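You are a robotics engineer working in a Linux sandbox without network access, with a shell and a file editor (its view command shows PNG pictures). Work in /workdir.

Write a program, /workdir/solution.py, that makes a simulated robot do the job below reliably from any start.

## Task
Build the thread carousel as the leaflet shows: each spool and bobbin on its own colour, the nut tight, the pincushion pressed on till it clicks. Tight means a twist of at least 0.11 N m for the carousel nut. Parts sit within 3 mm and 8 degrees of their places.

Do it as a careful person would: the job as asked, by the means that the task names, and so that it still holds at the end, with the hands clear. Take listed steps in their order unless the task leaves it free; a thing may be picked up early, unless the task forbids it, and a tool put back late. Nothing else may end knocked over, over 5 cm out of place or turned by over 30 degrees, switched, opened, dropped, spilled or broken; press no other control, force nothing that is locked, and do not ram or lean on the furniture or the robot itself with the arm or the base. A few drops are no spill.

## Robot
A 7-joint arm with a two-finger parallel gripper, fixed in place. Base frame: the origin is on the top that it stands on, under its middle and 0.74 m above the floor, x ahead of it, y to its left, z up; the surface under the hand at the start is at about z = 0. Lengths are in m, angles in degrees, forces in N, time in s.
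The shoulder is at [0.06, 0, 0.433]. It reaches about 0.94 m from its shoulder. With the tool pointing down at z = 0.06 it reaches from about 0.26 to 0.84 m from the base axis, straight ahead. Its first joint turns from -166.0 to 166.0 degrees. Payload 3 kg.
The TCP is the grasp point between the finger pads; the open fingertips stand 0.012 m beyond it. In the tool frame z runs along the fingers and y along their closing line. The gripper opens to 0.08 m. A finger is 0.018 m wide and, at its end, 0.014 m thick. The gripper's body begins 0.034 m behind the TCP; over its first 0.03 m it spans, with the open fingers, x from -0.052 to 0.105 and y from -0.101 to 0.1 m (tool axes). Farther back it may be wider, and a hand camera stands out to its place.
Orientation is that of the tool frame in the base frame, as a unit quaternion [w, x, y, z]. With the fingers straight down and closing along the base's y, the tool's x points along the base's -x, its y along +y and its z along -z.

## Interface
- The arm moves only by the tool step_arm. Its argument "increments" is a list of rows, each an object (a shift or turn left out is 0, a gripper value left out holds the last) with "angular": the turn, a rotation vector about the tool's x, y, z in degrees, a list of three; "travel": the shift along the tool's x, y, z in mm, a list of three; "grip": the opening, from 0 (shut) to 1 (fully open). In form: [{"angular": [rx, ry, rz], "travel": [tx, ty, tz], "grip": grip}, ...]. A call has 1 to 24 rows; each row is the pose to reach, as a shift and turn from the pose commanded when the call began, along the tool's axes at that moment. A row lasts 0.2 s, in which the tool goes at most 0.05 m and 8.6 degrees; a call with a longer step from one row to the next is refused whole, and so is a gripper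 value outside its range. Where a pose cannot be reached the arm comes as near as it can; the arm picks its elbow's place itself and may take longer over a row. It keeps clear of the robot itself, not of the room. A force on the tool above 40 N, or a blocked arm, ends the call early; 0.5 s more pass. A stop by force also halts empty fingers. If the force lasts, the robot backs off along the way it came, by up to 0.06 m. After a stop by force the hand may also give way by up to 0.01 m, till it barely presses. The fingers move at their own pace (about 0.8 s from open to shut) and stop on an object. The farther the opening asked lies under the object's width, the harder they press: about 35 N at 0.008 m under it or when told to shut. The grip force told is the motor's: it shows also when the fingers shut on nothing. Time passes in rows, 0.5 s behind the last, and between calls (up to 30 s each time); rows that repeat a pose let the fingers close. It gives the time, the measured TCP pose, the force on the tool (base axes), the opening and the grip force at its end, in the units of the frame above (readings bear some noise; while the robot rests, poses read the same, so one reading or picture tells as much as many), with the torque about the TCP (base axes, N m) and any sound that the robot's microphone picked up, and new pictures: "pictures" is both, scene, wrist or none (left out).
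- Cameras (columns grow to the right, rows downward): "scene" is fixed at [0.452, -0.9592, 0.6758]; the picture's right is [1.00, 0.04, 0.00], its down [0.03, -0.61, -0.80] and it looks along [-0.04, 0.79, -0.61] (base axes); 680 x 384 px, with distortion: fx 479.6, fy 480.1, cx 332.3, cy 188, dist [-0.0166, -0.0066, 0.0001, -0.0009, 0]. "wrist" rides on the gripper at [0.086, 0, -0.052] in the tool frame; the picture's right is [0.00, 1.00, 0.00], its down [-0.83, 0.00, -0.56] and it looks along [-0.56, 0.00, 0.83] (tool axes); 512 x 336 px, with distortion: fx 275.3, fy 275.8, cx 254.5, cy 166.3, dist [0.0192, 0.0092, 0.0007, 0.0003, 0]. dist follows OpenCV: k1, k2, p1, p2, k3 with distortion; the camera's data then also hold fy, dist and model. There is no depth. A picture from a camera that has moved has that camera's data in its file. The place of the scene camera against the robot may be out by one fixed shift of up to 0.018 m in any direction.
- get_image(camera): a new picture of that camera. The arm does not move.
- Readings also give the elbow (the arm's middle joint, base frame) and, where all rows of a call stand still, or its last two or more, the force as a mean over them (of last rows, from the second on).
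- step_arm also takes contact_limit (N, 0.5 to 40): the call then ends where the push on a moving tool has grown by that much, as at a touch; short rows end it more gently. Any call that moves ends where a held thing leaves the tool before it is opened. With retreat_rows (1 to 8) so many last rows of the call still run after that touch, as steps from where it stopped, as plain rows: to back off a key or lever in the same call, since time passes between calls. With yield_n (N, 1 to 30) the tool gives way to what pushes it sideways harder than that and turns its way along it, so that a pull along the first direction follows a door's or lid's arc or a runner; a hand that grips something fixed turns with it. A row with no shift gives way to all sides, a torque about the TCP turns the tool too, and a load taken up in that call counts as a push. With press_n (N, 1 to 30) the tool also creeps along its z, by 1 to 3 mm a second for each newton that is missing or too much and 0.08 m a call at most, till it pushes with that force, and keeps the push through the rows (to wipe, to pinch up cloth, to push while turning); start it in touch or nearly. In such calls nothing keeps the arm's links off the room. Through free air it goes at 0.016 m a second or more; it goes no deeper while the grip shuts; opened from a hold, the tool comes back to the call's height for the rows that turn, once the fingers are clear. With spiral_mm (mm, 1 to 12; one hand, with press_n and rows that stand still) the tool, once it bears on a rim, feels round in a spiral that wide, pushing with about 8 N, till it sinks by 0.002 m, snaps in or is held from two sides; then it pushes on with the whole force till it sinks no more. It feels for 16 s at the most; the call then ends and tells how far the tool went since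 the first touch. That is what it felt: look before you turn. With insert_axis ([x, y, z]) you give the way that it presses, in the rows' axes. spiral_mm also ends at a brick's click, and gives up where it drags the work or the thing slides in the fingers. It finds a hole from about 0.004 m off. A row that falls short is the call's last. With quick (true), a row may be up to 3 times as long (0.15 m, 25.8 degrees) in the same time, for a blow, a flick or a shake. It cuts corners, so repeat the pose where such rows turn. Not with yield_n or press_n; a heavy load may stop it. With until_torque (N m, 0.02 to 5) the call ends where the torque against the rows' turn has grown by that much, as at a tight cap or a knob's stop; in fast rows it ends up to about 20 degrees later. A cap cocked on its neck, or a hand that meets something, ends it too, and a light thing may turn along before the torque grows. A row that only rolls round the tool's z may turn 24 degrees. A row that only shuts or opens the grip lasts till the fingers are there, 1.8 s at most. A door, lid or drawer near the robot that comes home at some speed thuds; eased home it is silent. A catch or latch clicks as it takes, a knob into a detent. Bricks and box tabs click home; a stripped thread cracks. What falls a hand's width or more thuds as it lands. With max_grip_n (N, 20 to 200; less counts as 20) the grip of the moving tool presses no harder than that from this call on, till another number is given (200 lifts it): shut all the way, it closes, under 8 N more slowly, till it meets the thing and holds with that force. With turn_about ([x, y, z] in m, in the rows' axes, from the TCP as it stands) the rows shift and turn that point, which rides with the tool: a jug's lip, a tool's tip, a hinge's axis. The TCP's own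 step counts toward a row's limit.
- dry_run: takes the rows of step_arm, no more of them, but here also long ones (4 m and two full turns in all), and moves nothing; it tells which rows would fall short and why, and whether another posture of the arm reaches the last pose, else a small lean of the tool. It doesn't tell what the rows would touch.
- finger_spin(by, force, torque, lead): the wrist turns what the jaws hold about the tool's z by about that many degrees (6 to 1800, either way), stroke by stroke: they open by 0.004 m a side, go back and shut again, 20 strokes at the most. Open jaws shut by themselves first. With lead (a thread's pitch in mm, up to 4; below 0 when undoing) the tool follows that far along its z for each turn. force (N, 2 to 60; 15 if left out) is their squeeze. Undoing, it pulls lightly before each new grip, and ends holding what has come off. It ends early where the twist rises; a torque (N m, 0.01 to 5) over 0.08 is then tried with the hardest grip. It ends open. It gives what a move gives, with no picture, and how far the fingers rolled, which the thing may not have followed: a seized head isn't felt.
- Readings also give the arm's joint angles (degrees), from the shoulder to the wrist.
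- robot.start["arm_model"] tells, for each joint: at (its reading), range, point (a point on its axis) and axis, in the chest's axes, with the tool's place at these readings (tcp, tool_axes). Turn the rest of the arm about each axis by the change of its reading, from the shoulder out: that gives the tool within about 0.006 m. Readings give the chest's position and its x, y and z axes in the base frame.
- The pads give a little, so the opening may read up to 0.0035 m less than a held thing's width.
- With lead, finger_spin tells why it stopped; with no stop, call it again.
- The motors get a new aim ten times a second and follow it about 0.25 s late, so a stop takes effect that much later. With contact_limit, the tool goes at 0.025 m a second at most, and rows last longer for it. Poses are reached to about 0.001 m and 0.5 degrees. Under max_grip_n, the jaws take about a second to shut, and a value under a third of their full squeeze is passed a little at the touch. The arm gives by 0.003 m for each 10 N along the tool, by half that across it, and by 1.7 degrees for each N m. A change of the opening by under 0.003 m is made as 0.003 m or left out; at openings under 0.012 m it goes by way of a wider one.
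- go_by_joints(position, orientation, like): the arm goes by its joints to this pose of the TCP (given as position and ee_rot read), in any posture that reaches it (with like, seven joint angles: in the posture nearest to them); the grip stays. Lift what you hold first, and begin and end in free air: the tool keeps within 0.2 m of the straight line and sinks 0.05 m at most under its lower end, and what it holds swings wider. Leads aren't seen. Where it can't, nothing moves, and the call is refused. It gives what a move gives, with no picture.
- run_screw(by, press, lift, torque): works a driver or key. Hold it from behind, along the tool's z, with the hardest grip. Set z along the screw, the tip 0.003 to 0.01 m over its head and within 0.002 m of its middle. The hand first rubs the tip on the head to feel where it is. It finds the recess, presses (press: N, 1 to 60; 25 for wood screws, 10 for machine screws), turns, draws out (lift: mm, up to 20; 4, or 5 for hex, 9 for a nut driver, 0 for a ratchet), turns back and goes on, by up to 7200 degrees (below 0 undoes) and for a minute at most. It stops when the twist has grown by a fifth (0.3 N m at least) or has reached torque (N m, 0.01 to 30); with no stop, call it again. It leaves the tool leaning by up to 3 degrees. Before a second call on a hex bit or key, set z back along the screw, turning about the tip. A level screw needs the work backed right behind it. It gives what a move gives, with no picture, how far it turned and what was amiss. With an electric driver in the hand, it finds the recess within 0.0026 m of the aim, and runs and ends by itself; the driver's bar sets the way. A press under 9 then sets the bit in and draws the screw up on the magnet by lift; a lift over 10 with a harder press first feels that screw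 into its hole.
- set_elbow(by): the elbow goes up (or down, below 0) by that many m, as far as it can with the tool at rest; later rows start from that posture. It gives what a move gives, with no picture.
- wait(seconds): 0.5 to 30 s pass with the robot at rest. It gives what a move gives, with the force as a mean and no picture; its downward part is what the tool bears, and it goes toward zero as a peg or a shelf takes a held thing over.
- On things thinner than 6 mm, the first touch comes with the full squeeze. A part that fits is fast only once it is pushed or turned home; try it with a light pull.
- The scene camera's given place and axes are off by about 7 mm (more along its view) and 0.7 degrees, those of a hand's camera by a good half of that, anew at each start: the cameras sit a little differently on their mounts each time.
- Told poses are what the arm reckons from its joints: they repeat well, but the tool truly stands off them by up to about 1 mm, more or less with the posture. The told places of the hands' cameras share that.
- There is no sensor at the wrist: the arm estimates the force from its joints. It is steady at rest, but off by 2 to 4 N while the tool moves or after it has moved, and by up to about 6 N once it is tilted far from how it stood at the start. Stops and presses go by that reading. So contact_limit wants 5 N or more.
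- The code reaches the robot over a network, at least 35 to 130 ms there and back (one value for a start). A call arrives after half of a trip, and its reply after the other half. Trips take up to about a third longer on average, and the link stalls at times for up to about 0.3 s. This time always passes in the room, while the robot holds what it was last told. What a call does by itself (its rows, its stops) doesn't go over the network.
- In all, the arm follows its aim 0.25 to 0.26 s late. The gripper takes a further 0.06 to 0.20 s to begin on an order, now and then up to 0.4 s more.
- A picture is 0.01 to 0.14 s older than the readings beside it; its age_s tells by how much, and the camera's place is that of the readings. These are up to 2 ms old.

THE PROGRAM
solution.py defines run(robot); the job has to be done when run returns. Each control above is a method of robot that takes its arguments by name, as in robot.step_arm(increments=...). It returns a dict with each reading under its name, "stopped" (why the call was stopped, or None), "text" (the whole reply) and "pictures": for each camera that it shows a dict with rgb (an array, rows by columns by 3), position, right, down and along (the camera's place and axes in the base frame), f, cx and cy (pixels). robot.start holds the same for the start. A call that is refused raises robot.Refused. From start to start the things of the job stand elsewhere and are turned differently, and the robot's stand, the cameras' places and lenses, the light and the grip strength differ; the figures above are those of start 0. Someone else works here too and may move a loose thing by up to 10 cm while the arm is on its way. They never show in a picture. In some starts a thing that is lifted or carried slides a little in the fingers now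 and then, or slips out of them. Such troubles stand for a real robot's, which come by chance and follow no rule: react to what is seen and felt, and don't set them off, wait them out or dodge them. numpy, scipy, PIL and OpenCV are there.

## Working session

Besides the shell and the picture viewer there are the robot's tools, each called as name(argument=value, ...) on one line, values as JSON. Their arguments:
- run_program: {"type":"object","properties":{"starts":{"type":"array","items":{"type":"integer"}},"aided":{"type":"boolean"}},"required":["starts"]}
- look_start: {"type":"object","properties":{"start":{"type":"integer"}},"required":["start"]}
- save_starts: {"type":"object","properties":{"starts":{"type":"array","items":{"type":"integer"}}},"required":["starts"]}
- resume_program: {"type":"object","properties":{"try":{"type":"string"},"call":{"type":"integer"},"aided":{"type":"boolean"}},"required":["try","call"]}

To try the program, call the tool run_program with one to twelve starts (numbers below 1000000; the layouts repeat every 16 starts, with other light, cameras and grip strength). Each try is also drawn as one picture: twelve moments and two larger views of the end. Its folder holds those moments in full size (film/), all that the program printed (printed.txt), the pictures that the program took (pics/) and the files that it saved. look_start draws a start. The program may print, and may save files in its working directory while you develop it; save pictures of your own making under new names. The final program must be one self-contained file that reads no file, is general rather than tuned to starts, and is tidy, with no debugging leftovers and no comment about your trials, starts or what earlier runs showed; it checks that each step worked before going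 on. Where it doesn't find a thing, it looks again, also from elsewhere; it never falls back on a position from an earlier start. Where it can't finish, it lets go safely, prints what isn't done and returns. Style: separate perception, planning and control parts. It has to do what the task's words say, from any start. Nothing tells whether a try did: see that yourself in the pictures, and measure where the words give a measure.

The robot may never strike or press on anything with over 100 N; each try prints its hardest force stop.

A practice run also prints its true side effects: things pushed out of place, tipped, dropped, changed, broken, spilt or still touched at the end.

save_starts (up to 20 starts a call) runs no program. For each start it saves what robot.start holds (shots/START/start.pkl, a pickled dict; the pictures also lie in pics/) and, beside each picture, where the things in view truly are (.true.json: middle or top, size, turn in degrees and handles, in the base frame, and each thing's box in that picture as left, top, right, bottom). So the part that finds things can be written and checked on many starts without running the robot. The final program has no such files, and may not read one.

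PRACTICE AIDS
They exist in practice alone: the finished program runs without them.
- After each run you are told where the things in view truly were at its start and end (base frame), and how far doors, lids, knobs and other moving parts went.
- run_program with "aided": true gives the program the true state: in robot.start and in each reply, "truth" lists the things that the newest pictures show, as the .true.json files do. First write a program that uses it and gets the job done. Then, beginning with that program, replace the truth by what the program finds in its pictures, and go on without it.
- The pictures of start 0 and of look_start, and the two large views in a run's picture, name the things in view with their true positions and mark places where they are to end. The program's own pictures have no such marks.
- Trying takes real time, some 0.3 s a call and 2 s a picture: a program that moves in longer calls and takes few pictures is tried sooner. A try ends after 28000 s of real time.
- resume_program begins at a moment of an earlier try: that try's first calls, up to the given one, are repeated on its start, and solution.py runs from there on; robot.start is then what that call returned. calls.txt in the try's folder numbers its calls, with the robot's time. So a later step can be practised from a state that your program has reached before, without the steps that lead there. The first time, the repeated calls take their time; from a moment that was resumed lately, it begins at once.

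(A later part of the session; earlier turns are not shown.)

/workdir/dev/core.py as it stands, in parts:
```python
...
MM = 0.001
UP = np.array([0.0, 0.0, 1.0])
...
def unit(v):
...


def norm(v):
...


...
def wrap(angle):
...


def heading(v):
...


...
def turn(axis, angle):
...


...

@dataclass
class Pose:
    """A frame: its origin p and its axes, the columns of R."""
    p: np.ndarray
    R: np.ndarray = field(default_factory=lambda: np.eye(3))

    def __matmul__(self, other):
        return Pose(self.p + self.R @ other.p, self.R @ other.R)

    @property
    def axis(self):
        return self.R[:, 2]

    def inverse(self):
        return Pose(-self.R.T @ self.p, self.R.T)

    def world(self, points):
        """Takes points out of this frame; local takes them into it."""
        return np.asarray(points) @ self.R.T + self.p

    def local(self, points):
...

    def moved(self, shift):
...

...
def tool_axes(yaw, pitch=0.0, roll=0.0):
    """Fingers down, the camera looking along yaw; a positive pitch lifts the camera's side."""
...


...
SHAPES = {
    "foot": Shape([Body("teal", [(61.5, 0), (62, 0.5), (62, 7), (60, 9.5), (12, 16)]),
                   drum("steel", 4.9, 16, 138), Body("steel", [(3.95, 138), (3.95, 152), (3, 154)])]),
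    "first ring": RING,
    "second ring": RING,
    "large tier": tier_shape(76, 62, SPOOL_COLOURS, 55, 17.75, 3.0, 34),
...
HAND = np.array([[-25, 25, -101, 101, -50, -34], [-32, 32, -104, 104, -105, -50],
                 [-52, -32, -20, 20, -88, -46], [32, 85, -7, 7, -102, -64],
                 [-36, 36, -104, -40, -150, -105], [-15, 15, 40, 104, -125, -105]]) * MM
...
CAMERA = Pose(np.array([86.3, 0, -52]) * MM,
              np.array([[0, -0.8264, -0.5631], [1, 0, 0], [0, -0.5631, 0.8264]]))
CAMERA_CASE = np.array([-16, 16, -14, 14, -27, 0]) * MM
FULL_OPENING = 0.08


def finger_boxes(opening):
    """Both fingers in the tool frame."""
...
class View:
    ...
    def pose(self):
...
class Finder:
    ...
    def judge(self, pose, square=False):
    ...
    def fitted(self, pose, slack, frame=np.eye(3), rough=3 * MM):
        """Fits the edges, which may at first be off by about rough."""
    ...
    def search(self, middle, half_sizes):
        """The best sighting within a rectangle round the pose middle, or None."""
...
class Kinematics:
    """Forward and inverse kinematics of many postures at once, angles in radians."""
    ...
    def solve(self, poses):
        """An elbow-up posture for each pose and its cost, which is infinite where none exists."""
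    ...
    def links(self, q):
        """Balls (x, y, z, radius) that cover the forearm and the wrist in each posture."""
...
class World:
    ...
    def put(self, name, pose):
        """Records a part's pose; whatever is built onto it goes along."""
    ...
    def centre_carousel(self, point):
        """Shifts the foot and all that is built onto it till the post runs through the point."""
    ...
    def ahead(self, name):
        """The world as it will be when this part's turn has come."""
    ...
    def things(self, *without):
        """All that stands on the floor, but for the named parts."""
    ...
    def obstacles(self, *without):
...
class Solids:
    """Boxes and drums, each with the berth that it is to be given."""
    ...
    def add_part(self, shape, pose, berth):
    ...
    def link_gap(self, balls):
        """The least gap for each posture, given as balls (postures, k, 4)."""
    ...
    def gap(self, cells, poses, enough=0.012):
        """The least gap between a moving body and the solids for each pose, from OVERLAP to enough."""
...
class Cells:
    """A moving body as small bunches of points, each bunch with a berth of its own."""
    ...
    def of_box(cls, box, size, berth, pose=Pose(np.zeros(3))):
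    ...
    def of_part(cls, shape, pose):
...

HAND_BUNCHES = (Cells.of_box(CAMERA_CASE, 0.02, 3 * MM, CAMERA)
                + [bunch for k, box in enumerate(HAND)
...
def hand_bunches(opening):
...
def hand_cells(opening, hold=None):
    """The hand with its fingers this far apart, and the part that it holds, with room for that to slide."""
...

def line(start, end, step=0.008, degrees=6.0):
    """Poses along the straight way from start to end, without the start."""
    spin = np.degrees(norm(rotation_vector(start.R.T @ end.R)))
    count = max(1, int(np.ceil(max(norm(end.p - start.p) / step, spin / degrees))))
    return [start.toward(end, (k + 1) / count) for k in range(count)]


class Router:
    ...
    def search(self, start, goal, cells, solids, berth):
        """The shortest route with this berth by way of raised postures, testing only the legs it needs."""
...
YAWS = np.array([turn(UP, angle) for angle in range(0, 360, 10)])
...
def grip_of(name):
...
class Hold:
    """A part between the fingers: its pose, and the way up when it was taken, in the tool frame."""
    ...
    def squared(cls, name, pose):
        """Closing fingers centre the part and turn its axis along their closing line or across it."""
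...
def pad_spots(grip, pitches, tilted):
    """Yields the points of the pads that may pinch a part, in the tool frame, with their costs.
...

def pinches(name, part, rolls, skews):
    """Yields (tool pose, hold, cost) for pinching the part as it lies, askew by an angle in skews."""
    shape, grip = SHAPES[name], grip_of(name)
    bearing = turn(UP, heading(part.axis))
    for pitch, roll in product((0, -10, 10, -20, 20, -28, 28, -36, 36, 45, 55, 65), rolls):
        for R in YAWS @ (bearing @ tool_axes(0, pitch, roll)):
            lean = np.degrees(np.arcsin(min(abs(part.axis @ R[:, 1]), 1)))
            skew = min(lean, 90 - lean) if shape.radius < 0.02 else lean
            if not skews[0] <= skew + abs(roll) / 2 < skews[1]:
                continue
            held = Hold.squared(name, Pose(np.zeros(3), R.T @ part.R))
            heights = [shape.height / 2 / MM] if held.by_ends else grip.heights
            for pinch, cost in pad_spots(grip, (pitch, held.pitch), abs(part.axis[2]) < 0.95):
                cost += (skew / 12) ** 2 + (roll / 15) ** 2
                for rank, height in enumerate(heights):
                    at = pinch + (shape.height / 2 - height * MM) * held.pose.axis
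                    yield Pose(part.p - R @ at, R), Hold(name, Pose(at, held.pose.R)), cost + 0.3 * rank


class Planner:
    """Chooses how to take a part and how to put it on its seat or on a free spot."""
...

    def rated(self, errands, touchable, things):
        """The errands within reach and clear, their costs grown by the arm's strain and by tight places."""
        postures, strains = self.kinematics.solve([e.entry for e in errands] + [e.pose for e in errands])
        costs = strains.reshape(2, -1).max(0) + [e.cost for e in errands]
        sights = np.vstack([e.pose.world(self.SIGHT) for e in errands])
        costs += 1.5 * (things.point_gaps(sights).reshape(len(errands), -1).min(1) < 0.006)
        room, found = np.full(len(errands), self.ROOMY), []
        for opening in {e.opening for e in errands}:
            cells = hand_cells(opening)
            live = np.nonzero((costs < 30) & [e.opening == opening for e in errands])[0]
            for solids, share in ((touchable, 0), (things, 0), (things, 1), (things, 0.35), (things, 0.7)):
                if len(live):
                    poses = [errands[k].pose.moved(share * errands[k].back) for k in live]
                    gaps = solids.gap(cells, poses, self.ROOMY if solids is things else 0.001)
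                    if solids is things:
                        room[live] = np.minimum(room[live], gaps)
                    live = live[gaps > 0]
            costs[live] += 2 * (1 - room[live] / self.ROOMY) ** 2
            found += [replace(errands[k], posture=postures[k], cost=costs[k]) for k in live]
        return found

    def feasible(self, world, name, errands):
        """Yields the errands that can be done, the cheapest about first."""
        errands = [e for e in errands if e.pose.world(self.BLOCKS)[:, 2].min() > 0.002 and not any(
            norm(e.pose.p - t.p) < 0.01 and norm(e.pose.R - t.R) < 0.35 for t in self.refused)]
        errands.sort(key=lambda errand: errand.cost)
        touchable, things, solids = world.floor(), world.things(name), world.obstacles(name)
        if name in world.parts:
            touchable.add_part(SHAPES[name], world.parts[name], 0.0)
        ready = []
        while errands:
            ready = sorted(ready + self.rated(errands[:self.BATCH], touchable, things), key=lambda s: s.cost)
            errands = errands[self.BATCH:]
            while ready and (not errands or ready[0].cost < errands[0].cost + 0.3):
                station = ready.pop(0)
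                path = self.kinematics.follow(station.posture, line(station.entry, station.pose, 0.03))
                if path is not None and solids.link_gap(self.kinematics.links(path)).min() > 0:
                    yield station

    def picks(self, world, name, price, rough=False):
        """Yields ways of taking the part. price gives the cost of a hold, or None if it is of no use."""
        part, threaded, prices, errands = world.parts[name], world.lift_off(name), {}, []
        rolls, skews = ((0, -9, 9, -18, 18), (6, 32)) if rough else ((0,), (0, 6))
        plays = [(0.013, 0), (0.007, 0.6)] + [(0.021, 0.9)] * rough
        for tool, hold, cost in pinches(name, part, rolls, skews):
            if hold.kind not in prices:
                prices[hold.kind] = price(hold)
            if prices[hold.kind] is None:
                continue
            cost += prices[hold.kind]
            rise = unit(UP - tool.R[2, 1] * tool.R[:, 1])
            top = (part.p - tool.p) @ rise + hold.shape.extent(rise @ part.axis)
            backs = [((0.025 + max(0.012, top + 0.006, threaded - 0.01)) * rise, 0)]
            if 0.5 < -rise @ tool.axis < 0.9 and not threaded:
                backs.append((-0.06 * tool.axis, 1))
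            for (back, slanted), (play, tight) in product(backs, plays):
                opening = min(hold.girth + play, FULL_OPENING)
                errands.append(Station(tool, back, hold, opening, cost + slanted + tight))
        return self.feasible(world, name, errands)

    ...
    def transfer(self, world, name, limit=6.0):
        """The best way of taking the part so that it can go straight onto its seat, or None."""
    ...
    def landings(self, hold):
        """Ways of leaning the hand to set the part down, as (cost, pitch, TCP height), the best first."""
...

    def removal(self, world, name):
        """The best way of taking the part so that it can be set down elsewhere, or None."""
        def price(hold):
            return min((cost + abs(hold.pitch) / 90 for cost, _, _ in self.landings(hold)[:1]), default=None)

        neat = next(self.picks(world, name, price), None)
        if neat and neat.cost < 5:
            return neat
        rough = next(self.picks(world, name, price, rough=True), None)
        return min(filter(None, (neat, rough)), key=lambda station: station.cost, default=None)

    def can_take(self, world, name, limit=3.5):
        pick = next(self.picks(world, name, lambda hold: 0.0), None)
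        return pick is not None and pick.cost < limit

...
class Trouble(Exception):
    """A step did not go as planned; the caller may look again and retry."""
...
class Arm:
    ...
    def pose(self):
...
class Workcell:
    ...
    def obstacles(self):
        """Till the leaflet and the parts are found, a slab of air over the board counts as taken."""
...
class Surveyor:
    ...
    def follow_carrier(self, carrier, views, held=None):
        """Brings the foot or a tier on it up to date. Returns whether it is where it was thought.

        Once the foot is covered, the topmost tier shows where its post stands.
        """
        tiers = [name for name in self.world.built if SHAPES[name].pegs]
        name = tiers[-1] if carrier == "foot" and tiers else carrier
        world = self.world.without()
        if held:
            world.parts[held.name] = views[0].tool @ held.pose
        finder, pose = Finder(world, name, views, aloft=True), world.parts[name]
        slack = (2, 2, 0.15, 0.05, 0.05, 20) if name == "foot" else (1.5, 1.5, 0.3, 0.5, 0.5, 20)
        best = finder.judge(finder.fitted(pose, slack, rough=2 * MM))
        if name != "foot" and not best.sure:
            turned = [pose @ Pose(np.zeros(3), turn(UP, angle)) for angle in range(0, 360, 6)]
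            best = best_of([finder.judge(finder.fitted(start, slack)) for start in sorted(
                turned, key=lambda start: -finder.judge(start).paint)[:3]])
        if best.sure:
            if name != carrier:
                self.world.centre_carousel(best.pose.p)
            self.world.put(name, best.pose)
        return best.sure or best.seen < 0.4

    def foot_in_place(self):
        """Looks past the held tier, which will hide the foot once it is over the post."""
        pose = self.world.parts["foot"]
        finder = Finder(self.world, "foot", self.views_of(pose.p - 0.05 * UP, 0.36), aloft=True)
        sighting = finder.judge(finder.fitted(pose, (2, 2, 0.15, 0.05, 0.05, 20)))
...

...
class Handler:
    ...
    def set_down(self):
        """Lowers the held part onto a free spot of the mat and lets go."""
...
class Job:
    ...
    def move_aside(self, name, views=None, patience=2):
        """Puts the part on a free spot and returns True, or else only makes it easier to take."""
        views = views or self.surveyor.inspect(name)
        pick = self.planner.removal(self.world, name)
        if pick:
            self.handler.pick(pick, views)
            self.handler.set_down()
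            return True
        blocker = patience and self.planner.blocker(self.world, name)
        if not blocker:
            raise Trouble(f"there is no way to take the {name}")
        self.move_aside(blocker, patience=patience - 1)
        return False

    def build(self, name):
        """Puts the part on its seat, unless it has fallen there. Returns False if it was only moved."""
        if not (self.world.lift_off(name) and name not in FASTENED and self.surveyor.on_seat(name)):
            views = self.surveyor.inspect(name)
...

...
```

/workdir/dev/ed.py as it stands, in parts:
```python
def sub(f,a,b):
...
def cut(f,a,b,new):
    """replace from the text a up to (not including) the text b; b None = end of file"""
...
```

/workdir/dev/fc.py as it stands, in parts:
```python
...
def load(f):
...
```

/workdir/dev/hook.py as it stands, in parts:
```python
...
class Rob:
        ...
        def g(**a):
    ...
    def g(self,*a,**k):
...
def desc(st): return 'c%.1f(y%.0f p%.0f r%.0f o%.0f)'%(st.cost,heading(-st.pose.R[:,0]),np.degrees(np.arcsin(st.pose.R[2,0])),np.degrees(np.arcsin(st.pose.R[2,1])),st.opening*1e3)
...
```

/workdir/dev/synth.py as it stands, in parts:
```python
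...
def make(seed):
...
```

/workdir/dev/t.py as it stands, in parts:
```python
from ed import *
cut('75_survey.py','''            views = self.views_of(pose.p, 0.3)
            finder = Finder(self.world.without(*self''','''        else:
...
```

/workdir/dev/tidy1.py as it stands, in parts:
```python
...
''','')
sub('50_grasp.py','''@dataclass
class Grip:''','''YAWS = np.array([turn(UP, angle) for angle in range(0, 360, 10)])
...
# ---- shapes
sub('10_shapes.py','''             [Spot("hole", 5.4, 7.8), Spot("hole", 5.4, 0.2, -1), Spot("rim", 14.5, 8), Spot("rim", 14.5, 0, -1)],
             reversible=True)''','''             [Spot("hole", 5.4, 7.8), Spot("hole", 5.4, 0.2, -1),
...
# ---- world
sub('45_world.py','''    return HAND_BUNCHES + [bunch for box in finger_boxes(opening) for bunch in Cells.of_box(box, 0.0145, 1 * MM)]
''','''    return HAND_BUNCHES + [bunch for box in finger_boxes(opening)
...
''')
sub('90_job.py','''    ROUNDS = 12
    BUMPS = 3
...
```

```bash
cd /workdir/dev; export OMP_NUM_THREADS=1 OPENBLAS_NUM_THREADS=1; ls ../runs/047_start6011/cases | sed -n '/021[0-9]\|022[0-4]/p' | tr '\n' ' '; python3 one.py "047_start6011:217:large tier" "047_start6011:219:large tier"; cat ../src/40_kin.py; grep -n "def sheet" -A4 sv.py
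```

```text
0217.pkl 0219.pkl 0222.pkl 0224.pkl 047_start6011:217:large tier ['feel_hold', 'aim', 'thread', 'g'] p0.09 e0.67 s0.8 -> p0.09 e0.89 [ 0.3 -0.3 -0.1]
047_start6011:219:large tier ['feel_hold', 'aim', 'thread', 'g'] p-0.07 e0.78 s0.5 -> p-0.05 e0.90 [-0.   0.1 -0.2]

# =============================================================================
# Planning: the arm's joints
# =============================================================================

class Kinematics:
    """Forward and inverse kinematics of many postures at once, angles in radians."""

    STIFFNESS = np.array([0.3, 0.05, 1.0, 0.05, 0.4, 0.1, 0.03])
    LIMIT_MARGIN = np.radians([8, 5, 8, 4, 8, 5, 8])

    def __init__(self, start):
        model = start["arm_model"]
        chest = Pose(np.array(start["chest position"]), np.array(start["chest axes"]).T)
        self.zero = np.radians(model["at"])
        self.low, self.high = np.radians(model["range"]).T + np.outer([1, -1], self.LIMIT_MARGIN)
        self.points = chest.world(model["point"])
        self.axes = unit(model["axis"]) @ chest.R.T
        self.tool = chest @ Pose(np.array(model["tcp"]), np.array(model["tool_axes"]).T)
        self.spin = np.array([np.cross(np.eye(3), axis) for axis in self.axes])

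    def forward(self, q):
        """Joint points, joint axes, tool positions and tool axes for each row of q."""
        q = np.atleast_2d(q) - self.zero
        sin, cos = np.sin(q)[..., None, None], np.cos(q)[..., None, None]
        turns = np.eye(3) + sin * self.spin + (1 - cos) * (self.spin @ self.spin)
        R, t = np.tile(np.eye(3), (len(q), 1, 1)), np.zeros((len(q), 3))
        points, axes = np.empty((2, len(q), 7, 3))
        for j in range(7):
            points[:, j], axes[:, j] = R @ self.points[j] + t, R @ self.axes[j]
            R = R @ turns[:, j]
            t = points[:, j] - R @ self.points[j]
        return points, axes, R @ self.tool.p + t, R @ self.tool.R

    def converge(self, q, p, R, liked=None, steps=30):
        """Moves postures q to the tool poses; with liked, the spare freedom leans to that posture."""
        q = np.array(q)
        give = 1 / self.STIFFNESS if liked is not None else np.ones(7)
        for step in range(steps + 1):
            points, axes, at, frame = self.forward(q)
            miss = np.hstack([p - at, 0.3 * Rotation.from_matrix(
                R @ frame.transpose(0, 2, 1)).as_rotvec()])
            size = np.linalg.norm(miss, axis=1)
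            if step == steps or (liked is None and size.max() < 2e-4):
                break
            J = np.concatenate([cross(axes, at[:, None] - points), 0.3 * axes], 2).transpose(0, 2, 1)
            drift = np.zeros_like(q)
            if liked is not None and step < steps - 6:
                tight = np.maximum(self.low + 0.3 - q, 0) - np.maximum(q - self.high + 0.3, 0)
                drift = 0.3 * (liked - q) + 1.0 * tight * give
                drift /= np.maximum(1, np.abs(drift).max(1, keepdims=True) / 0.3)
            free = (J * (give * np.where((q <= self.low) | (q >= self.high), 0.02, 1))[:, None])
            damping = (1e-4 + 0.1 * size ** 2)[:, None, None] * np.eye(6)
            pull = np.linalg.solve(free @ J.transpose(0, 2, 1) + damping,
                                   miss[..., None] - J @ drift[..., None])
            change = drift + (free.transpose(0, 2, 1) @ pull)[..., 0]
            change /= np.maximum(1, np.abs(change).max(1, keepdims=True) / 0.5)
            q = np.clip(q + change, self.low, self.high)
        return q, size < 1e-3

    def solve(self, poses):
        """An elbow-up posture for each pose and its cost, which is infinite where none exists."""
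        p, R = as_arrays(poses)
        wrist = p - 0.2 * R[:, :, 2] - self.points[0]
        bearing = np.arctan2(wrist[:, 1], wrist[:, 0])
        roll = bearing - np.arctan2(-R[:, 0, 1], R[:, 1, 1])
        middle = (self.low[6] + self.high[6]) / 2
        liked = np.tile(np.radians([0.0, 30, 0, 115, 0, 35, 0]), (len(poses), 1))
        liked[:, 0] = bearing
        liked[:, 6] = (roll - middle + np.pi) % (2 * np.pi) - np.pi + middle
        q, reached = self.converge(liked, p, R, liked)
        tight = np.maximum(self.low + 0.25 - q, 0) + np.maximum(q - self.high + 0.25, 0)
        stretched = np.maximum(np.radians(45) - q[:, 3], 0)
        cost = (0.5 * (q - liked) ** 2 @ self.STIFFNESS + 16 * (tight ** 2).sum(1)
                + 5 * stretched ** 2)
        return q, np.where(reached, cost, np.inf)

    def follow(self, q, poses):
        """The postures along a path of tool poses, or None where the arm cannot follow it."""
        postures = []
        for pose in poses:
            found, reached = self.converge(q[None], pose.p[None], pose.R[None], steps=12)
            if not reached[0]:
                return None
            q = found[0]
            postures.append(q)
        return np.array(postures)

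    def links(self, q):
        """Balls (x, y, z, radius) that cover the forearm and the wrist in each posture."""
        points, axes, at, frame = self.forward(q)
        elbow, wrist, along, side = points[:, 3], points[:, 4], axes[:, 4], axes[:, 5]
        balls = [(elbow, 0.09)] + [(wrist - back * along, 0.066) for back in (0.07, 0.14, 0.21, 0.28)]
        balls += [(wrist - back * along + offset * side, 0.05)
                  for back in (0.07, 0.14) for offset in (-0.06, 0.06)]
        balls += [(wrist + offset * side, 0.062) for offset in (-0.06, 0, 0.06)]
        balls += [(at - back * frame[:, :, 2], 0.052) for back in (0.14, 0.18, 0.22, 0.26)]
        return np.stack([np.column_stack([c, np.full(len(c), r)]) for c, r in balls], 1)

9:def sheet(ims,cols,out):
10-    h,w=ims[0].shape[:2]; ims=list(ims)+[np.zeros_like(ims[0])]*(-len(ims)%cols)
11-    cv2.imwrite('/workdir/v/'+out,np.vstack([np.hstack(ims[i:i+cols]) for i in range(0,len(ims),cols)]))
12-def named(T):
13-    o={}; it={'cotton spool':iter('green red purple yellow blue orange'.split()),'machine bobbin':iter('blue red green yellow'.split()),'bearing ring':iter(['first','second'])}
```

View /workdir/v/a.png

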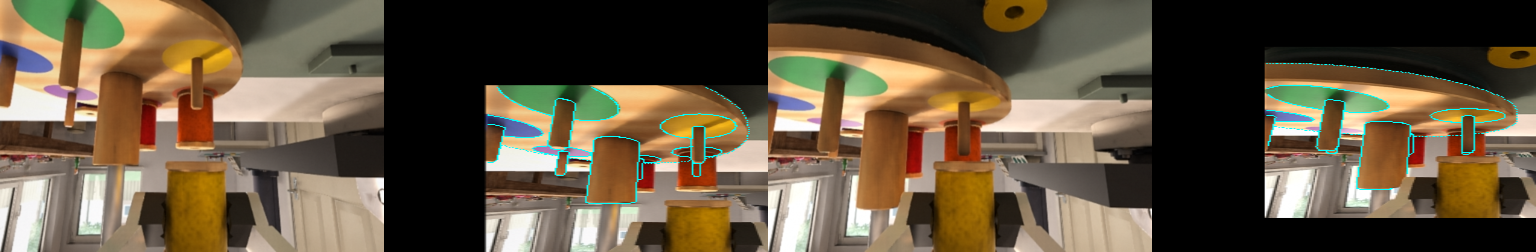

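```bash
cd /workdir/dev; export OMP_NUM_THREADS=1 OPENBLAS_NUM_THREADS=1; ls ../runs/047_start6008/state_*.pkl | head -30 | tr '\n' ' '; cat > /tmp/far.py <<'E'
import sys; sys.path.insert(0,'/workdir/dev')
from core import *
import pickle
from hook import desc
st=pickle.load(open('/workdir/shots/8/start.pkl','rb')); K=Kinematics(st); print(st['arm_model']['range'], st['chest position'])
for run,n in (('047_start6008',65),('047_start6008',487)):
    W=pickle.load(open(f'/workdir/runs/{run}/state_{n}.pkl','rb'))[0]; name='green bobbin'; part=W.parts[name]
    print(W.mat.local(part.p), {k:(1e3*(v.p-part.p)).round() for k,v in W.parts.items() if norm(v.p-part.p)<.15})
    P=Planner(K)
    for k,s in zip(range(4),P.picks(W,name,lambda h:0.0)): print(desc(s),np.degrees(s.posture).round(),s.hold.pitch)
    print('removal',P.removal(W,name) is not None,'transfer',P.transfer(W.ahead(name),name) is not None)
E
python3 /tmp/far.py; grep -n "green bobbin" -A3 ../runs/037_start2008/log.txt | cut -c1-120| head -24; grep -n "chest" -r ../runs/047_start6008/calls.txt | head -2
```

```text
../runs/047_start6008/state_101.pkl ../runs/047_start6008/state_105.pkl ../runs/047_start6008/state_109.pkl ../runs/047_start6008/state_124.pkl ../runs/047_start6008/state_141.pkl ../runs/047_start6008/state_158.pkl ../runs/047_start6008/state_174.pkl ../runs/047_start6008/state_189.pkl ../runs/047_start6008/state_202.pkl ../runs/047_start6008/state_216.pkl ../runs/047_start6008/state_232.pkl ../runs/047_start6008/state_245.pkl ../runs/047_start6008/state_260.pkl ../runs/047_start6008/state_275.pkl ../runs/047_start6008/state_289.pkl ../runs/047_start6008/state_29.pkl ../runs/047_start6008/state_302.pkl ../runs/047_start6008/state_317.pkl ../runs/047_start6008/state_329.pkl ../runs/047_start6008/state_343.pkl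 ../runs/047_start6008/state_356.pkl ../runs/047_start6008/state_37.pkl ../runs/047_start6008/state_370.pkl ../runs/047_start6008/state_385.pkl ../runs/047_start6008/state_400.pkl ../runs/047_start6008/state_412.pkl ../runs/047_start6008/state_427.pkl ../runs/047_start6008/state_440.pkl ../runs/047_start6008/state_455.pkl ../runs/047_start6008/state_468.pkl [[-164.0, 164.0], [-99.0, 99.0], [-164.0, 164.0], [6.0, 174.0], [-164.0, 164.0], [-33.0, 179.0], [-209.0, 119.0]] [0.0002, -0.0002, 0.4331]
[ 0.36138904 -0.10879804  0.00590847] {'pincushion': array([-123.,  -49.,   20.]), 'green bobbin': array([0., 0., 0.]), 'blue bobbin': array([-60.,  39.,   8.])}
removal False transfer False
[ 0.36116989 -0.10900703  0.00589718] {'pincushion': array([-123.,  -49.,   20.]), 'green bobbin': array([0., 0., 0.]), 'blue bobbin': array([-59.,  39.,   8.])}
removal False transfer False
10: 229 == aside green bobbin #55
11: 235  inspect green bobbin [885.5 156.8   5.9] tilt 0 err -
12: 297 !! green bobbin: there is no way to take the green bobbin
13: 297 == aside green bobbin #61
14: 306  inspect green bobbin [885.5 156.8   6.6] tilt 2 err -
15- 310  pick psi 38  c3.6(y-167 p36 r0 o28)
16- 314  confirm [-0.2  0.2  0. ] - #70
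17- 329  in hand [-7.1 -0.2 10.8] told [ 0.1  0.4 -0.1] d [0. 0. 0.] psi 37.2 y 0.0 p0.97 e0.58 s2.5 o19.7 err - #81
--
178: 790 == green bobbin #428
179: 794  inspect green bobbin [262.9 368.8  13.9] tilt 0 err -
180- 803  pick psi 0  c0.3(y80 p0 r0 o34)
181- 806  confirm [0.1 0.  0. ] - #436
182- 811  thread c0.9(y-145 p0 r-0 o28) #440
```

save_starts(starts=[6008])

```text
shots/6008: start.pkl, pics/000_scene.true.json, pics/000_wrist.true.json
```

```bash
cd /workdir/dev; export OMP_NUM_THREADS=1 OPENBLAS_NUM_THREADS=1; cat > /tmp/far.py <<'E'
import sys; sys.path.insert(0,'/workdir/dev')
from core import *
import pickle
from hook import desc
st=pickle.load(open('/workdir/shots/6008/start.pkl','rb')); K=Kinematics(st)
W=pickle.load(open(f'/workdir/runs/047_start6008/state_65.pkl','rb'))[0]; name='green bobbin'; part=W.parts[name]
P=Planner(K); print(heading(W.mat.R[:,0]),heading(part.p))
floor=W.floor(); things=W.things(name); own=Solids(); own.add_part(SHAPES[name],part,0)
rows=[]
for tool,hold,cost in pinches(name,part,(0,),(0,6)):
    yaw=heading(-tool.R[:,0]); pitch=np.degrees(np.arcsin(tool.R[2,0]))
    if abs(pitch)<15 or hold.pose.p[1]!=0: continue
    out=tool.axis@unit(part.p*[1,1,0])
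    if out<.2: continue
    rows.append((tool,hold,cost,yaw,pitch))
q,c=K.solve([r[0] for r in rows]); q2,c2=K.solve([r[0].moved(.037*UP) for r in rows])
cells=hand_cells(.0276); g=floor.gap(cells,[r[0] for r in rows],.005); t=things.gap(cells,[r[0] for r in rows],.01)
import collections
D=collections.defaultdict(list)
for k,r in enumerate(rows): D[(round(r[4]),round(r[3]))].append(k)
for key in sorted(D):
    ks=D[key]; k=max(ks,key=lambda k:g[k])
    if c[k]<1e3 and abs(wrap(2*key[1]))<70: print(key,'cost %.1f %.1f'%(c[k],c2[k]),'floor %.1f things %.1f'%(1e3*g[k],1e3*t[k]),np.degrees(q[k]).round(),'links %.0f'%(1e3*W.obstacles(name).link_gap(K.links(q[k:k+1]))[0]))
E
python3 /tmp/far.py
```

```text
-0.8999999999991002 10.072367522685035Traceback (most recent call last):
  File "/tmp/far.py", line 16, in <module>
    q,c=K.solve([r[0] for r in rows]); q2,c2=K.solve([r[0].moved(.037*UP) for r in rows])
        ~~~~~~~^^^^^^^^^^^^^^^^^^^^^^
  File "/workdir/dev/core.py", line 1006, in solve
    wrist = p - 0.2 * R[:, :, 2] - self.points[0]
                      ~^^^^^^^^^
IndexError: too many indices for array: array is 1-dimensional, but 3 were indexed
```

```bash
cd /workdir/dev; export OMP_NUM_THREADS=1 OPENBLAS_NUM_THREADS=1; sed -i 's/ or hold.pose.p\[1\]!=0//' /tmp/far.py; python3 /tmp/far.py; python3 - <<'E'
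import pickle,sys
sys.path.insert(0,'/workdir/dev')
from core import *
W=pickle.load(open(f'/workdir/runs/047_start6008/state_65.pkl','rb'))[0]; print(W.parts['green bobbin'])
E
```

```text
-0.8999999999991002 10.072367522685035
(-36, -6) cost 1.0 0.1 floor -4.0 things -4.0 [ 16.  93. -12.  40. -13.  15.  37.] links 35
(-36, 4) cost 0.8 0.1 floor -4.0 things -4.0 [13. 92. -6. 42. -5. 11. 16.] links 34
(-36, 14) cost 0.8 0.1 floor -4.0 things -4.0 [10. 92.  2. 42.  2. 10. -7.] links 32
(-36, 24) cost 0.9 0.1 floor -4.0 things -4.0 [  7.  92.  10.  41.  10.  13. -29.] links 31
(-36, 34) cost 1.1 0.2 floor -4.0 things -4.0 [  5.  93.  14.  38.  16.  19. -47.] links 32
(36, -176) cost 0.7 0.1 floor 2.5 things -1.2 [  13.   91.   -6.   43.   -5.   10. -164.] links 35
(36, -166) cost 0.7 0.1 floor 0.1 things -1.0 [   9.   91.    3.   43.   -0.   10. -185.] links 34
(36, -156) cost 1.7 0.5 floor -2.7 things 4.1 [   1.   93.   19.   42.  -11.   12. -198.] links 34
(36, 164) cost 1.2 0.2 floor 0.1 things -1.0 [  17.   94.  -15.   36.  -19.   22. -126.] links 41
(36, 174) cost 0.9 0.1 floor 2.5 things -1.9 [  16.   92.  -12.   41.  -13.   14. -143.] links 37
(45, -176) cost 1.0 0.2 floor 2.3 things -4.0 [  16.   93.  -13.   45.   -3.   -2. -158.] links 2
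(45, -166) cost 1.0 0.2 floor -0.6 things -4.0 [   8.   93.    6.   45.   -3.   -3. -185.] links 15
(45, 164) cost 1.2 0.4 floor -0.6 things -4.0 [  22.   93.  -27.   42.  -24.   12. -109.] links 16
(45, 174) cost 1.1 0.3 floor 2.1 things -4.0 [  21.   93.  -24.   45.  -16.    3. -127.] links 6
(55, 164) cost 1.6 1.4 floor -4.0 things -4.0 [ 19.  94. -21.  38. -72.  15. -70.] links 14
(65, 164) cost 1.9 1.4 floor -4.0 things -4.0 [  17.   94.  -12.   37. -103.   25.  -48.] links -3
Pose(p=array([0.88477728, 0.15716263, 0.00590847]), R=array([[ 1.00000000e+00,  2.20993128e-06, -6.03481470e-07],
       [-2.20993101e-06,  1.00000000e+00,  4.43825969e-07],
       [ 6.03482451e-07, -4.43824636e-07,  1.00000000e+00]]))
```

```bash
cd /workdir/dev; export OMP_NUM_THREADS=1 OPENBLAS_NUM_THREADS=1; cat > /tmp/far2.py <<'E'
import sys; sys.path.insert(0,'/workdir/dev')
from synth import *
import core
from hook import desc
from functools import lru_cache
def case(seed):
    if seed<0: return pickle.load(open(f'/workdir/runs/047_start6008/state_65.pkl','rb'))[0],'green bobbin'
    return make(seed)[1:]
old=core.pinches; HB=core.HAND_BUNCHES
def dense(name,part,rolls,skews):
    shape, grip = SHAPES[name], grip_of(name)
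    bearing = turn(UP, heading(part.axis)); Y=np.array([turn(UP,a) for a in range(0,360,5)])
    for pitch, roll in product(range(-40,66,4), (0,-5,5)):
        for R in Y @ (bearing @ tool_axes(0, pitch, roll)):
            lean = np.degrees(np.arcsin(min(abs(part.axis @ R[:, 1]), 1)))
            skew = min(lean, 90 - lean) if shape.radius < 0.02 else lean
            if not skew + abs(roll) / 2 < 8: continue
            held = Hold.squared(name, Pose(np.zeros(3), R.T @ part.R))
            heights = [shape.height / 2 / MM] if held.by_ends else grip.heights
            for pinch, cost in pad_spots(grip, (pitch, held.pitch), abs(part.axis[2]) < 0.95):
                cost += (skew / 12) ** 2 + (roll / 15) ** 2
                for rank, height in enumerate(heights):
                    at = pinch + (shape.height / 2 - height * MM) * held.pose.axis
                    yield Pose(part.p - R @ at, R), Hold(name, Pose(at, held.pose.R)), cost + 0.3 * rank
def t(a):
    seed,mode=a; W,name=case(seed); t0=time.time()
    Kinematics.LIMIT_MARGIN=np.radians([3,1.5,3,1.5,3,1.5,3] if 'j' in mode else [8,5,8,4,8,5,8])
    Kk=Kinematics(pickle.load(open('/workdir/shots/6008/start.pkl','rb'))); P=Planner(Kk)
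    core.pinches=dense if 'd' in mode else old
    core.HAND_BUNCHES=[(p,1*MM) for p,b in HB] if 'b' in mode else HB; core.hand_bunches.cache_clear()
    r=next(P.picks(W,name,lambda h:0.0),None)
    if r is None and 'd' not in mode: r=next(P.picks(W,name,lambda h:0.0,True),None)
    return seed,mode,name,r and desc(r),r and np.degrees(r.posture).round().tolist(),round(time.time()-t0)
for r in Pool(2).imap(t,[(s,m) for s in (-1,44,138,150,182) for m in ('b','j','bj','d')]): print(*r,flush=True)
E
timeout 570 python3 /tmp/far2.py
```

```text
-1 b green bobbin c2.7(y-176 p36 r0 o34) [14.0, 82.0, -6.0, 55.0, -5.0, 8.0, -164.0] 3
-1 j green bobbin c2.8(y-166 p28 r0 o28) [10.0, 83.0, 1.0, 49.0, 2.0, 20.0, -185.0] 3
-1 bj green bobbin c2.3(y-176 p36 r0 o34) [14.0, 82.0, -6.0, 55.0, -5.0, 8.0, -164.0] 2
-1 d green bobbin c2.6(y-171 p32 r-4 o34) [7.0, 82.0, 6.0, 53.0, 2.0, 13.0, -185.0] 33
44 b yellow bobbin None None 16
44 j yellow bobbin None None 17
44 bj yellow bobbin None None 17
44 d yellow bobbin None None 37
138 b nut None None 9
138 j nut c2.7(y-100 p36 r7 o43) [23.0, 82.0, 15.0, 51.0, 28.0, 22.0, 101.0] 5
138 bj nut c3.8(y-110 p45 r0 o43) [18.0, 85.0, 23.0, 49.0, 34.0, 23.0, 95.0] 1
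138 d nut None None 19
150 b first ring None None 12
150 j first ring None None 14
150 bj first ring None None 13
150 d first ring None None 29
182 b red bobbin c7.2(y6 p55 r0 o25) [28.0, 36.0, 8.0, 147.0, 27.0, 50.0, 4.0] 29
182 j red bobbin None None 29
182 bj red bobbin c7.2(y6 p55 r0 o25) [28.0, 36.0, 8.0, 147.0, 27.0, 50.0, 4.0] 29
182 d red bobbin None None 12
```

```bash
cd /workdir; sed -n 70,72p runs/037_start2008/calls.txt | cut -c1-300; grep -h REFUSED runs/*/log.txt | sed -E 's/.*to (\[[^]]*\]).*/\1/' | sort | uniq | head -30
```

```text
70 191.7 s step_arm
71 195.5 s step_arm
72 197.3 s step_arm
[   1.6   25.     9.5  137.5   62.8   46.2 -154.2]
[   2.7   28.8   -1.7  140.6   -5.5   38.4 -183.8]
[   2.8   28.8   -1.   140.7  -13.    38.  -186. ]
[   2.9   35.2    8.7  113.    33.    66.6 -149.5]
[   4.9   36.8  -29.6  166.8  -84.    -9.4 -121.4]
[  -4.6   32.2  -21.6  168.9  -70.3   -2.9 -136.1]
[  -8.    31.5    9.   117.1   35.1   64.9 -148.7]
[ 57.   30.3 -59.5 160.6   6.5  -6.8  65.3]
[ 57.7  30.7 -57.9 160.2  15.1  -6.   59.3]
[ 58.2  30.9 -57.9 159.7  16.5  -4.9  59.5]
[-12.8   4.   -6.3 151.7 -99.2  45.2 -30.2]
[-22.   41.3   0.8 101.2 -36.1  43.3  33.1]
[-45.7  -7.   23.3 163.5  16.3  13.1 -20.2]
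[119.2  34.2 -11.2 137.  -67.6  87.6 -10.9]
[120.   33.6 -11.2 138.4 -68.9  87.  -10.2]
[122.   39.2 -12.1 143.2 -87.8  72.7   1.6]
```

```bash
cd /workdir/dev; export OMP_NUM_THREADS=1 OPENBLAS_NUM_THREADS=1; grep -n "HAND_BUNCHES\|hand_bunches\|YAWS" ../src/*.py *.py | grep -v "^core.py" | cut -c1-150; python3 - <<'E'
from ed import *
cut('45_world.py','HAND_BUNCHES = (','def line(','''@lru_cache(maxsize=64)
def hand_bunches(opening, berth):
    bunches = Cells.of_box(CAMERA_CASE, 0.02, berth, CAMERA)
    for k, box in enumerate(HAND):
        bunches += Cells.of_box(box, 0.021 if k < 3 else 0.028, berth)
    for box in finger_boxes(opening):
        bunches += Cells.of_box(box, 0.0145, 1 * MM)
    return bunches


def hand_cells(opening, hold=None, berth=HAND_BERTH):
    """The hand with its fingers this far apart, and the part that it holds, with room for that to slide."""
    bunches = hand_bunches(round(opening, 4), berth)
    for fall in (0.0, 0.015) if hold else ():
        bunches = bunches + Cells.of_part(hold.shape, hold.pose.moved(-fall * hold.up))
    return Cells(bunches)


''')
sub('10_shapes.py','FULL_OPENING = 0.08\n','FULL_OPENING = 0.08\nHAND_BERTH = 3 * MM\n')
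sub('50_grasp.py','''@dataclass
class Hold:''','''@dataclass
class Manner:
    """The grasps that a search takes in, in degrees."""
    pitches: tuple = (0, -10, 10, -20, 20, -28, 28, -36, 36, 45, 55, 65)
    rolls: tuple = (0,)
    yaw_step: int = 10
    skews: tuple = (0, 6)                        # the range by which the pads may meet the part askew
    plays: tuple = ((0.013, 0), (0.007, 0.6))    # between the open fingers and the part, with their costs
    berth: float = HAND_BERTH


NEAT = Manner()
ROUGH = Manner(rolls=(0, -9, 9, -18, 18), skews=(6, 32), plays=NEAT.plays + ((0.021, 0.9),))
FINE = Manner(pitches=tuple(range(-40, 66, 4)), rolls=(0, -5, 5), yaw_step=5, skews=(0, 8), berth=1 * MM)


@dataclass
class Hold:''')
sub('50_grasp.py','''def pinches(name, part, rolls, skews):
    """Yields (tool pose, hold, cost) for pinching the part as it lies, askew by an angle in skews."""
    shape, grip = SHAPES[name], grip_of(name)
    bearing = turn(UP, heading(part.axis))
    for pitch, roll in product((0, -10, 10, -20, 20, -28, 28, -36, 36, 45, 55, 65), rolls):
        for R in YAWS @ (bearing @ tool_axes(0, pitch, roll)):''','''def pinches(name, part, manner):
    """Yields (tool pose, hold, cost) for pinching the part as it lies."""
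    shape, grip = SHAPES[name], grip_of(name)
    yaws = np.array([turn(UP, heading(part.axis) + angle) for angle in range(0, 360, manner.yaw_step)])
    for pitch, roll in product(manner.pitches, manner.rolls):
        for R in yaws @ tool_axes(0, pitch, roll):''')
sub('50_grasp.py','if not skews[0] <= skew + abs(roll) / 2 < skews[1]:','if not manner.skews[0] <= skew + abs(roll) / 2 < manner.skews[1]:')
sub('50_grasp.py','def rated(self, errands, touchable, things):','def rated(self, errands, touchable, things, berth):')
sub('50_grasp.py','''            cells = hand_cells(opening)
''','''            cells = hand_cells(opening, berth=berth)
''')
sub('50_grasp.py','def feasible(self, world, name, errands):','def feasible(self, world, name, errands, berth=HAND_BERTH):')
sub('50_grasp.py','''            ready = sorted(ready + self.rated(errands[:self.BATCH], touchable, things), key=lambda s: s.cost)
''','''            ready += self.rated(errands[:self.BATCH], touchable, things, berth)
            ready.sort(key=lambda station: station.cost)
''')
sub('50_grasp.py','def picks(self, world, name, price, rough=False):','def picks(self, world, name, price, manner=NEAT):')
sub('50_grasp.py','''        rolls, skews = ((0, -9, 9, -18, 18), (6, 32)) if rough else ((0,), (0, 6))
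        plays = [(0.013, 0), (0.007, 0.6)] + [(0.021, 0.9)] * rough
        for tool, hold, cost in pinches(name, part, rolls, skews):''','''        for tool, hold, cost in pinches(name, part, manner):''')
sub('50_grasp.py','product(backs, plays)','product(backs, manner.plays)')
sub('50_grasp.py','''cost + slanted + tight))
        return self.feasible(world, name, errands)''','''cost + slanted + tight))
        return self.feasible(world, name, errands, manner.berth)''')
cut('50_grasp.py','    def removal(self, world, name):','    def can_take(','''    def removal(self, world, name, manners=(NEAT, ROUGH)):
        """The best way of taking the part so that it can be set down elsewhere, or None."""
        def price(hold):
            return min((cost + abs(hold.pitch) / 90 for cost, _, _ in self.landings(hold)[:1]), default=None)

        best = None
        for manner in manners:
            pick = next(self.picks(world, name, price, manner), None)
            if pick and (best is None or pick.cost < best.cost):
                best = pick
            if best and best.cost < 5:
                break
        return best

''')
cut('90_job.py','''        pick = self.planner.removal(self.world, name)''','    def build(','''        pick = self.planner.removal(self.world, name)
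        blocker = not pick and patience and self.planner.blocker(self.world, name)
        if blocker:
            self.move_aside(blocker, patience=patience - 1)
            return False
        pick = pick or self.planner.removal(self.world, name, (FINE, replace(ROUGH, berth=FINE.berth)))
        if not pick:
            raise Trouble(f"there is no way to take the {name}")
        self.handler.pick(pick, views)
        self.handler.set_down()
        return True

''')
# carrier tracking
cut('75_survey.py','        best = finder.judge(finder.fitted(pose, slack, rough=2 * MM))','    def foot_in_place(','''        sighting = finder.judge(finder.fitted(pose, slack, rough=2 * MM))
        found = sighting.sure or (sighting.edges > 0.75 and sighting.seen > 0.3)
        if found:
            if name != carrier:
                self.world.centre_carousel(sighting.pose.p)
            self.world.put(name, sighting.pose)
        return found or sighting.seen < 0.4

''')
E
sed -n '/def follow_carrier/,/def on_seat/p' ../src/75_survey.py; cat fc.py
```

```text
../src/45_world.py:218:HAND_BUNCHES = (Cells.of_box(CAMERA_CASE, 0.02, 3 * MM, CAMERA)
../src/45_world.py:224:def hand_bunches(opening):
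../src/45_world.py:225:    return HAND_BUNCHES + [bunch for box in finger_boxes(opening)
../src/45_world.py:231:    bunches = hand_bunches(round(opening, 4))
../src/50_grasp.py:6:YAWS = np.array([turn(UP, angle) for angle in range(0, 360, 10)])
../src/50_grasp.py:114:        for R in YAWS @ (bearing @ tool_axes(0, pitch, roll)):
../src/50_grasp.py:206:        turns = YAWS[:1] if hold.shape.pegs else YAWS
../src/50_grasp.py:329:                       for cost, pitch, height in landings[:4] for R in YAWS @ tool_axes(0, pitch)]
tidy1.py:25:YAWS = np.array([turn(UP, angle) for angle in range(0, 360, 10)])
tidy1.py:28:class Grip:''','''YAWS = np.array([turn(UP, angle) for angle in range(0, 360, 10)])
tidy1.py:71:sub('45_world.py','''    return HAND_BUNCHES + [bunch for box in finger_boxes(opening) for bunch in Cells.of_box(box, 0.0145, 1 * MM)]
tidy1.py:72:''','''    return HAND_BUNCHES + [bunch for box in finger_boxes(opening)
tidy1.py:126:                        for R in YAWS @ leaning_tool]
tidy1.py:129:                        for R in YAWS @ leaning_tool]
    def follow_carrier(self, carrier, views, held=None):
        """Brings the foot or a tier on it up to date. Returns whether it is where it was thought.

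        Once the foot is covered, the topmost tier shows where its post stands.
        """
        tiers = [name for name in self.world.built if SHAPES[name].pegs]
        name = tiers[-1] if carrier == "foot" and tiers else carrier
        world = self.world.without()
        if held:
            world.parts[held.name] = views[0].tool @ held.pose
        finder, pose = Finder(world, name, views, aloft=True), world.parts[name]
        slack = (2, 2, 0.15, 0.05, 0.05, 20) if name == "foot" else (1.5, 1.5, 0.3, 0.5, 0.5, 20)
        sighting = finder.judge(finder.fitted(pose, slack, rough=2 * MM))
        found = sighting.sure or (sighting.edges > 0.75 and sighting.seen > 0.3)
        if found:
            if name != carrier:
                self.world.centre_carousel(sighting.pose.p)
            self.world.put(name, sighting.pose)
        return found or sighting.seen < 0.4

    def foot_in_place(self):
        """Looks past the held tier, which will hide the foot once it is over the post."""
        pose = self.world.parts["foot"]
        finder = Finder(self.world, "foot", self.views_of(pose.p - 0.05 * UP, 0.36), aloft=True)
        sighting = finder.judge(finder.fitted(pose, (2, 2, 0.15, 0.05, 0.05, 20)))
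        return sighting.paint > 0.1 and sighting.edges > 0.4 and norm(sighting.pose.p - pose.p) < 4 * MM

    def find_carousel(self):
        """Finds the carousel anew, by the foot or else the large tier. Returns whether it had moved."""
        before = self.world.parts["foot"].p
        if "large tier" in self.world.built:
            pose = self.world.parts["large tier"]
            views, sightings = self.views_of(pose.p, 0.3), []
            for shift in np.vstack([np.zeros(3)] + [circle((0, 0), r, 0, 8) for r in (0.005, 0.01, 0.02)]):
                world = self.world.without()
                world.centre_carousel(pose.p + shift)
                finder = Finder(world, "large tier", views, aloft=True)
                sightings.append(self.on_axis(finder, pose.moved(shift)))
            best = best_of(sightings)
            if best.sharp:
                self.world.centre_carousel(best.pose.p)
                self.world.put("large tier", best.pose)
        else:
            self.inspect("foot")
        return norm(self.world.parts["foot"].p - before) > 2 * MM

    def on_seat(self, name):
from core import *
import pickle,glob,sys,time
def load(f):
    c=pickle.load(open(f,'rb')); p=dict(c['pic']); p['rgb']=cv2.imdecode(p['rgb'],1); return c,View(p,c['cam'],c['pose'],c['opening'])
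class C: pass
g=np.random.default_rng(0)
for run in sys.argv[1:]:
    cs=[load(f) for f in sorted(glob.glob(f'../runs/{run}/cases/*.pkl')) if 'on_seat' in pickle.load(open(f,'rb'))['stack']]
    for k in (4,10,16,20,26,28):
        c,v=cs[k]; W=c['world']; p0=W.parts['foot'].p.copy()
        if 'large tier' not in W.built: continue
        d=level(g.uniform(0,360))*g.uniform(0,.022); W.centre_carousel(p0+d)
        o=C(); o.world=W; S=Surveyor(o); S.views_of=lambda *a:[v,cs[k+1][1]]; t=time.time(); r=S.find_carousel()
        print(run,len(W.built),'shift %.0f'%(1e3*norm(d)),r,'left %.1f'%(1e3*norm(W.parts['foot'].p-p0)),'t%.0f'%(time.time()-t),flush=True)
```

```bash
cd /workdir; grep -c "carrier False" runs/04[4-7]*/log.txt runs/03[17]*/log.txt | grep -v ":0"; python3 - <<'E'
import glob,re
for f in sorted(glob.glob('/workdir/runs/0[34]*/log.txt')):
    last=None; cur=''; out=[]
    for l in open(f):
        if ' == ' in l: 
            n=l.split('==')[1].split('#')[0].strip()
            k='spool' if 'spool' in n else 'bobbin' if 'bobbin' in n else n
            if k!=cur: last=None
            cur=k
        m=re.search(r'carrier (\w+) p(\S+) e(\S+) s(\S+) yaw (\S+)',l)
        if m and cur in('spool','bobbin'):
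            y=float(m[5])
            if last is not None and abs((y-last+180)%360-180)>3: out.append((n,last,y,m[2],m[3]))
            last=y
    if out and '6011' not in f: print(f[14:-8],out[:4])
E
```

```text
runs/047_start6011/log.txt:11
037_start3046 [('green spool', 24.2, 19.3, '0.86', '0.41'), ('green spool', 19.3, 24.5, '0.82', '0.91')]
047_start6005 [('purple spool', -90.0, 29.7, '0.62', '0.88'), ('purple spool', 29.7, -88.5, '0.70', '0.81')]
```

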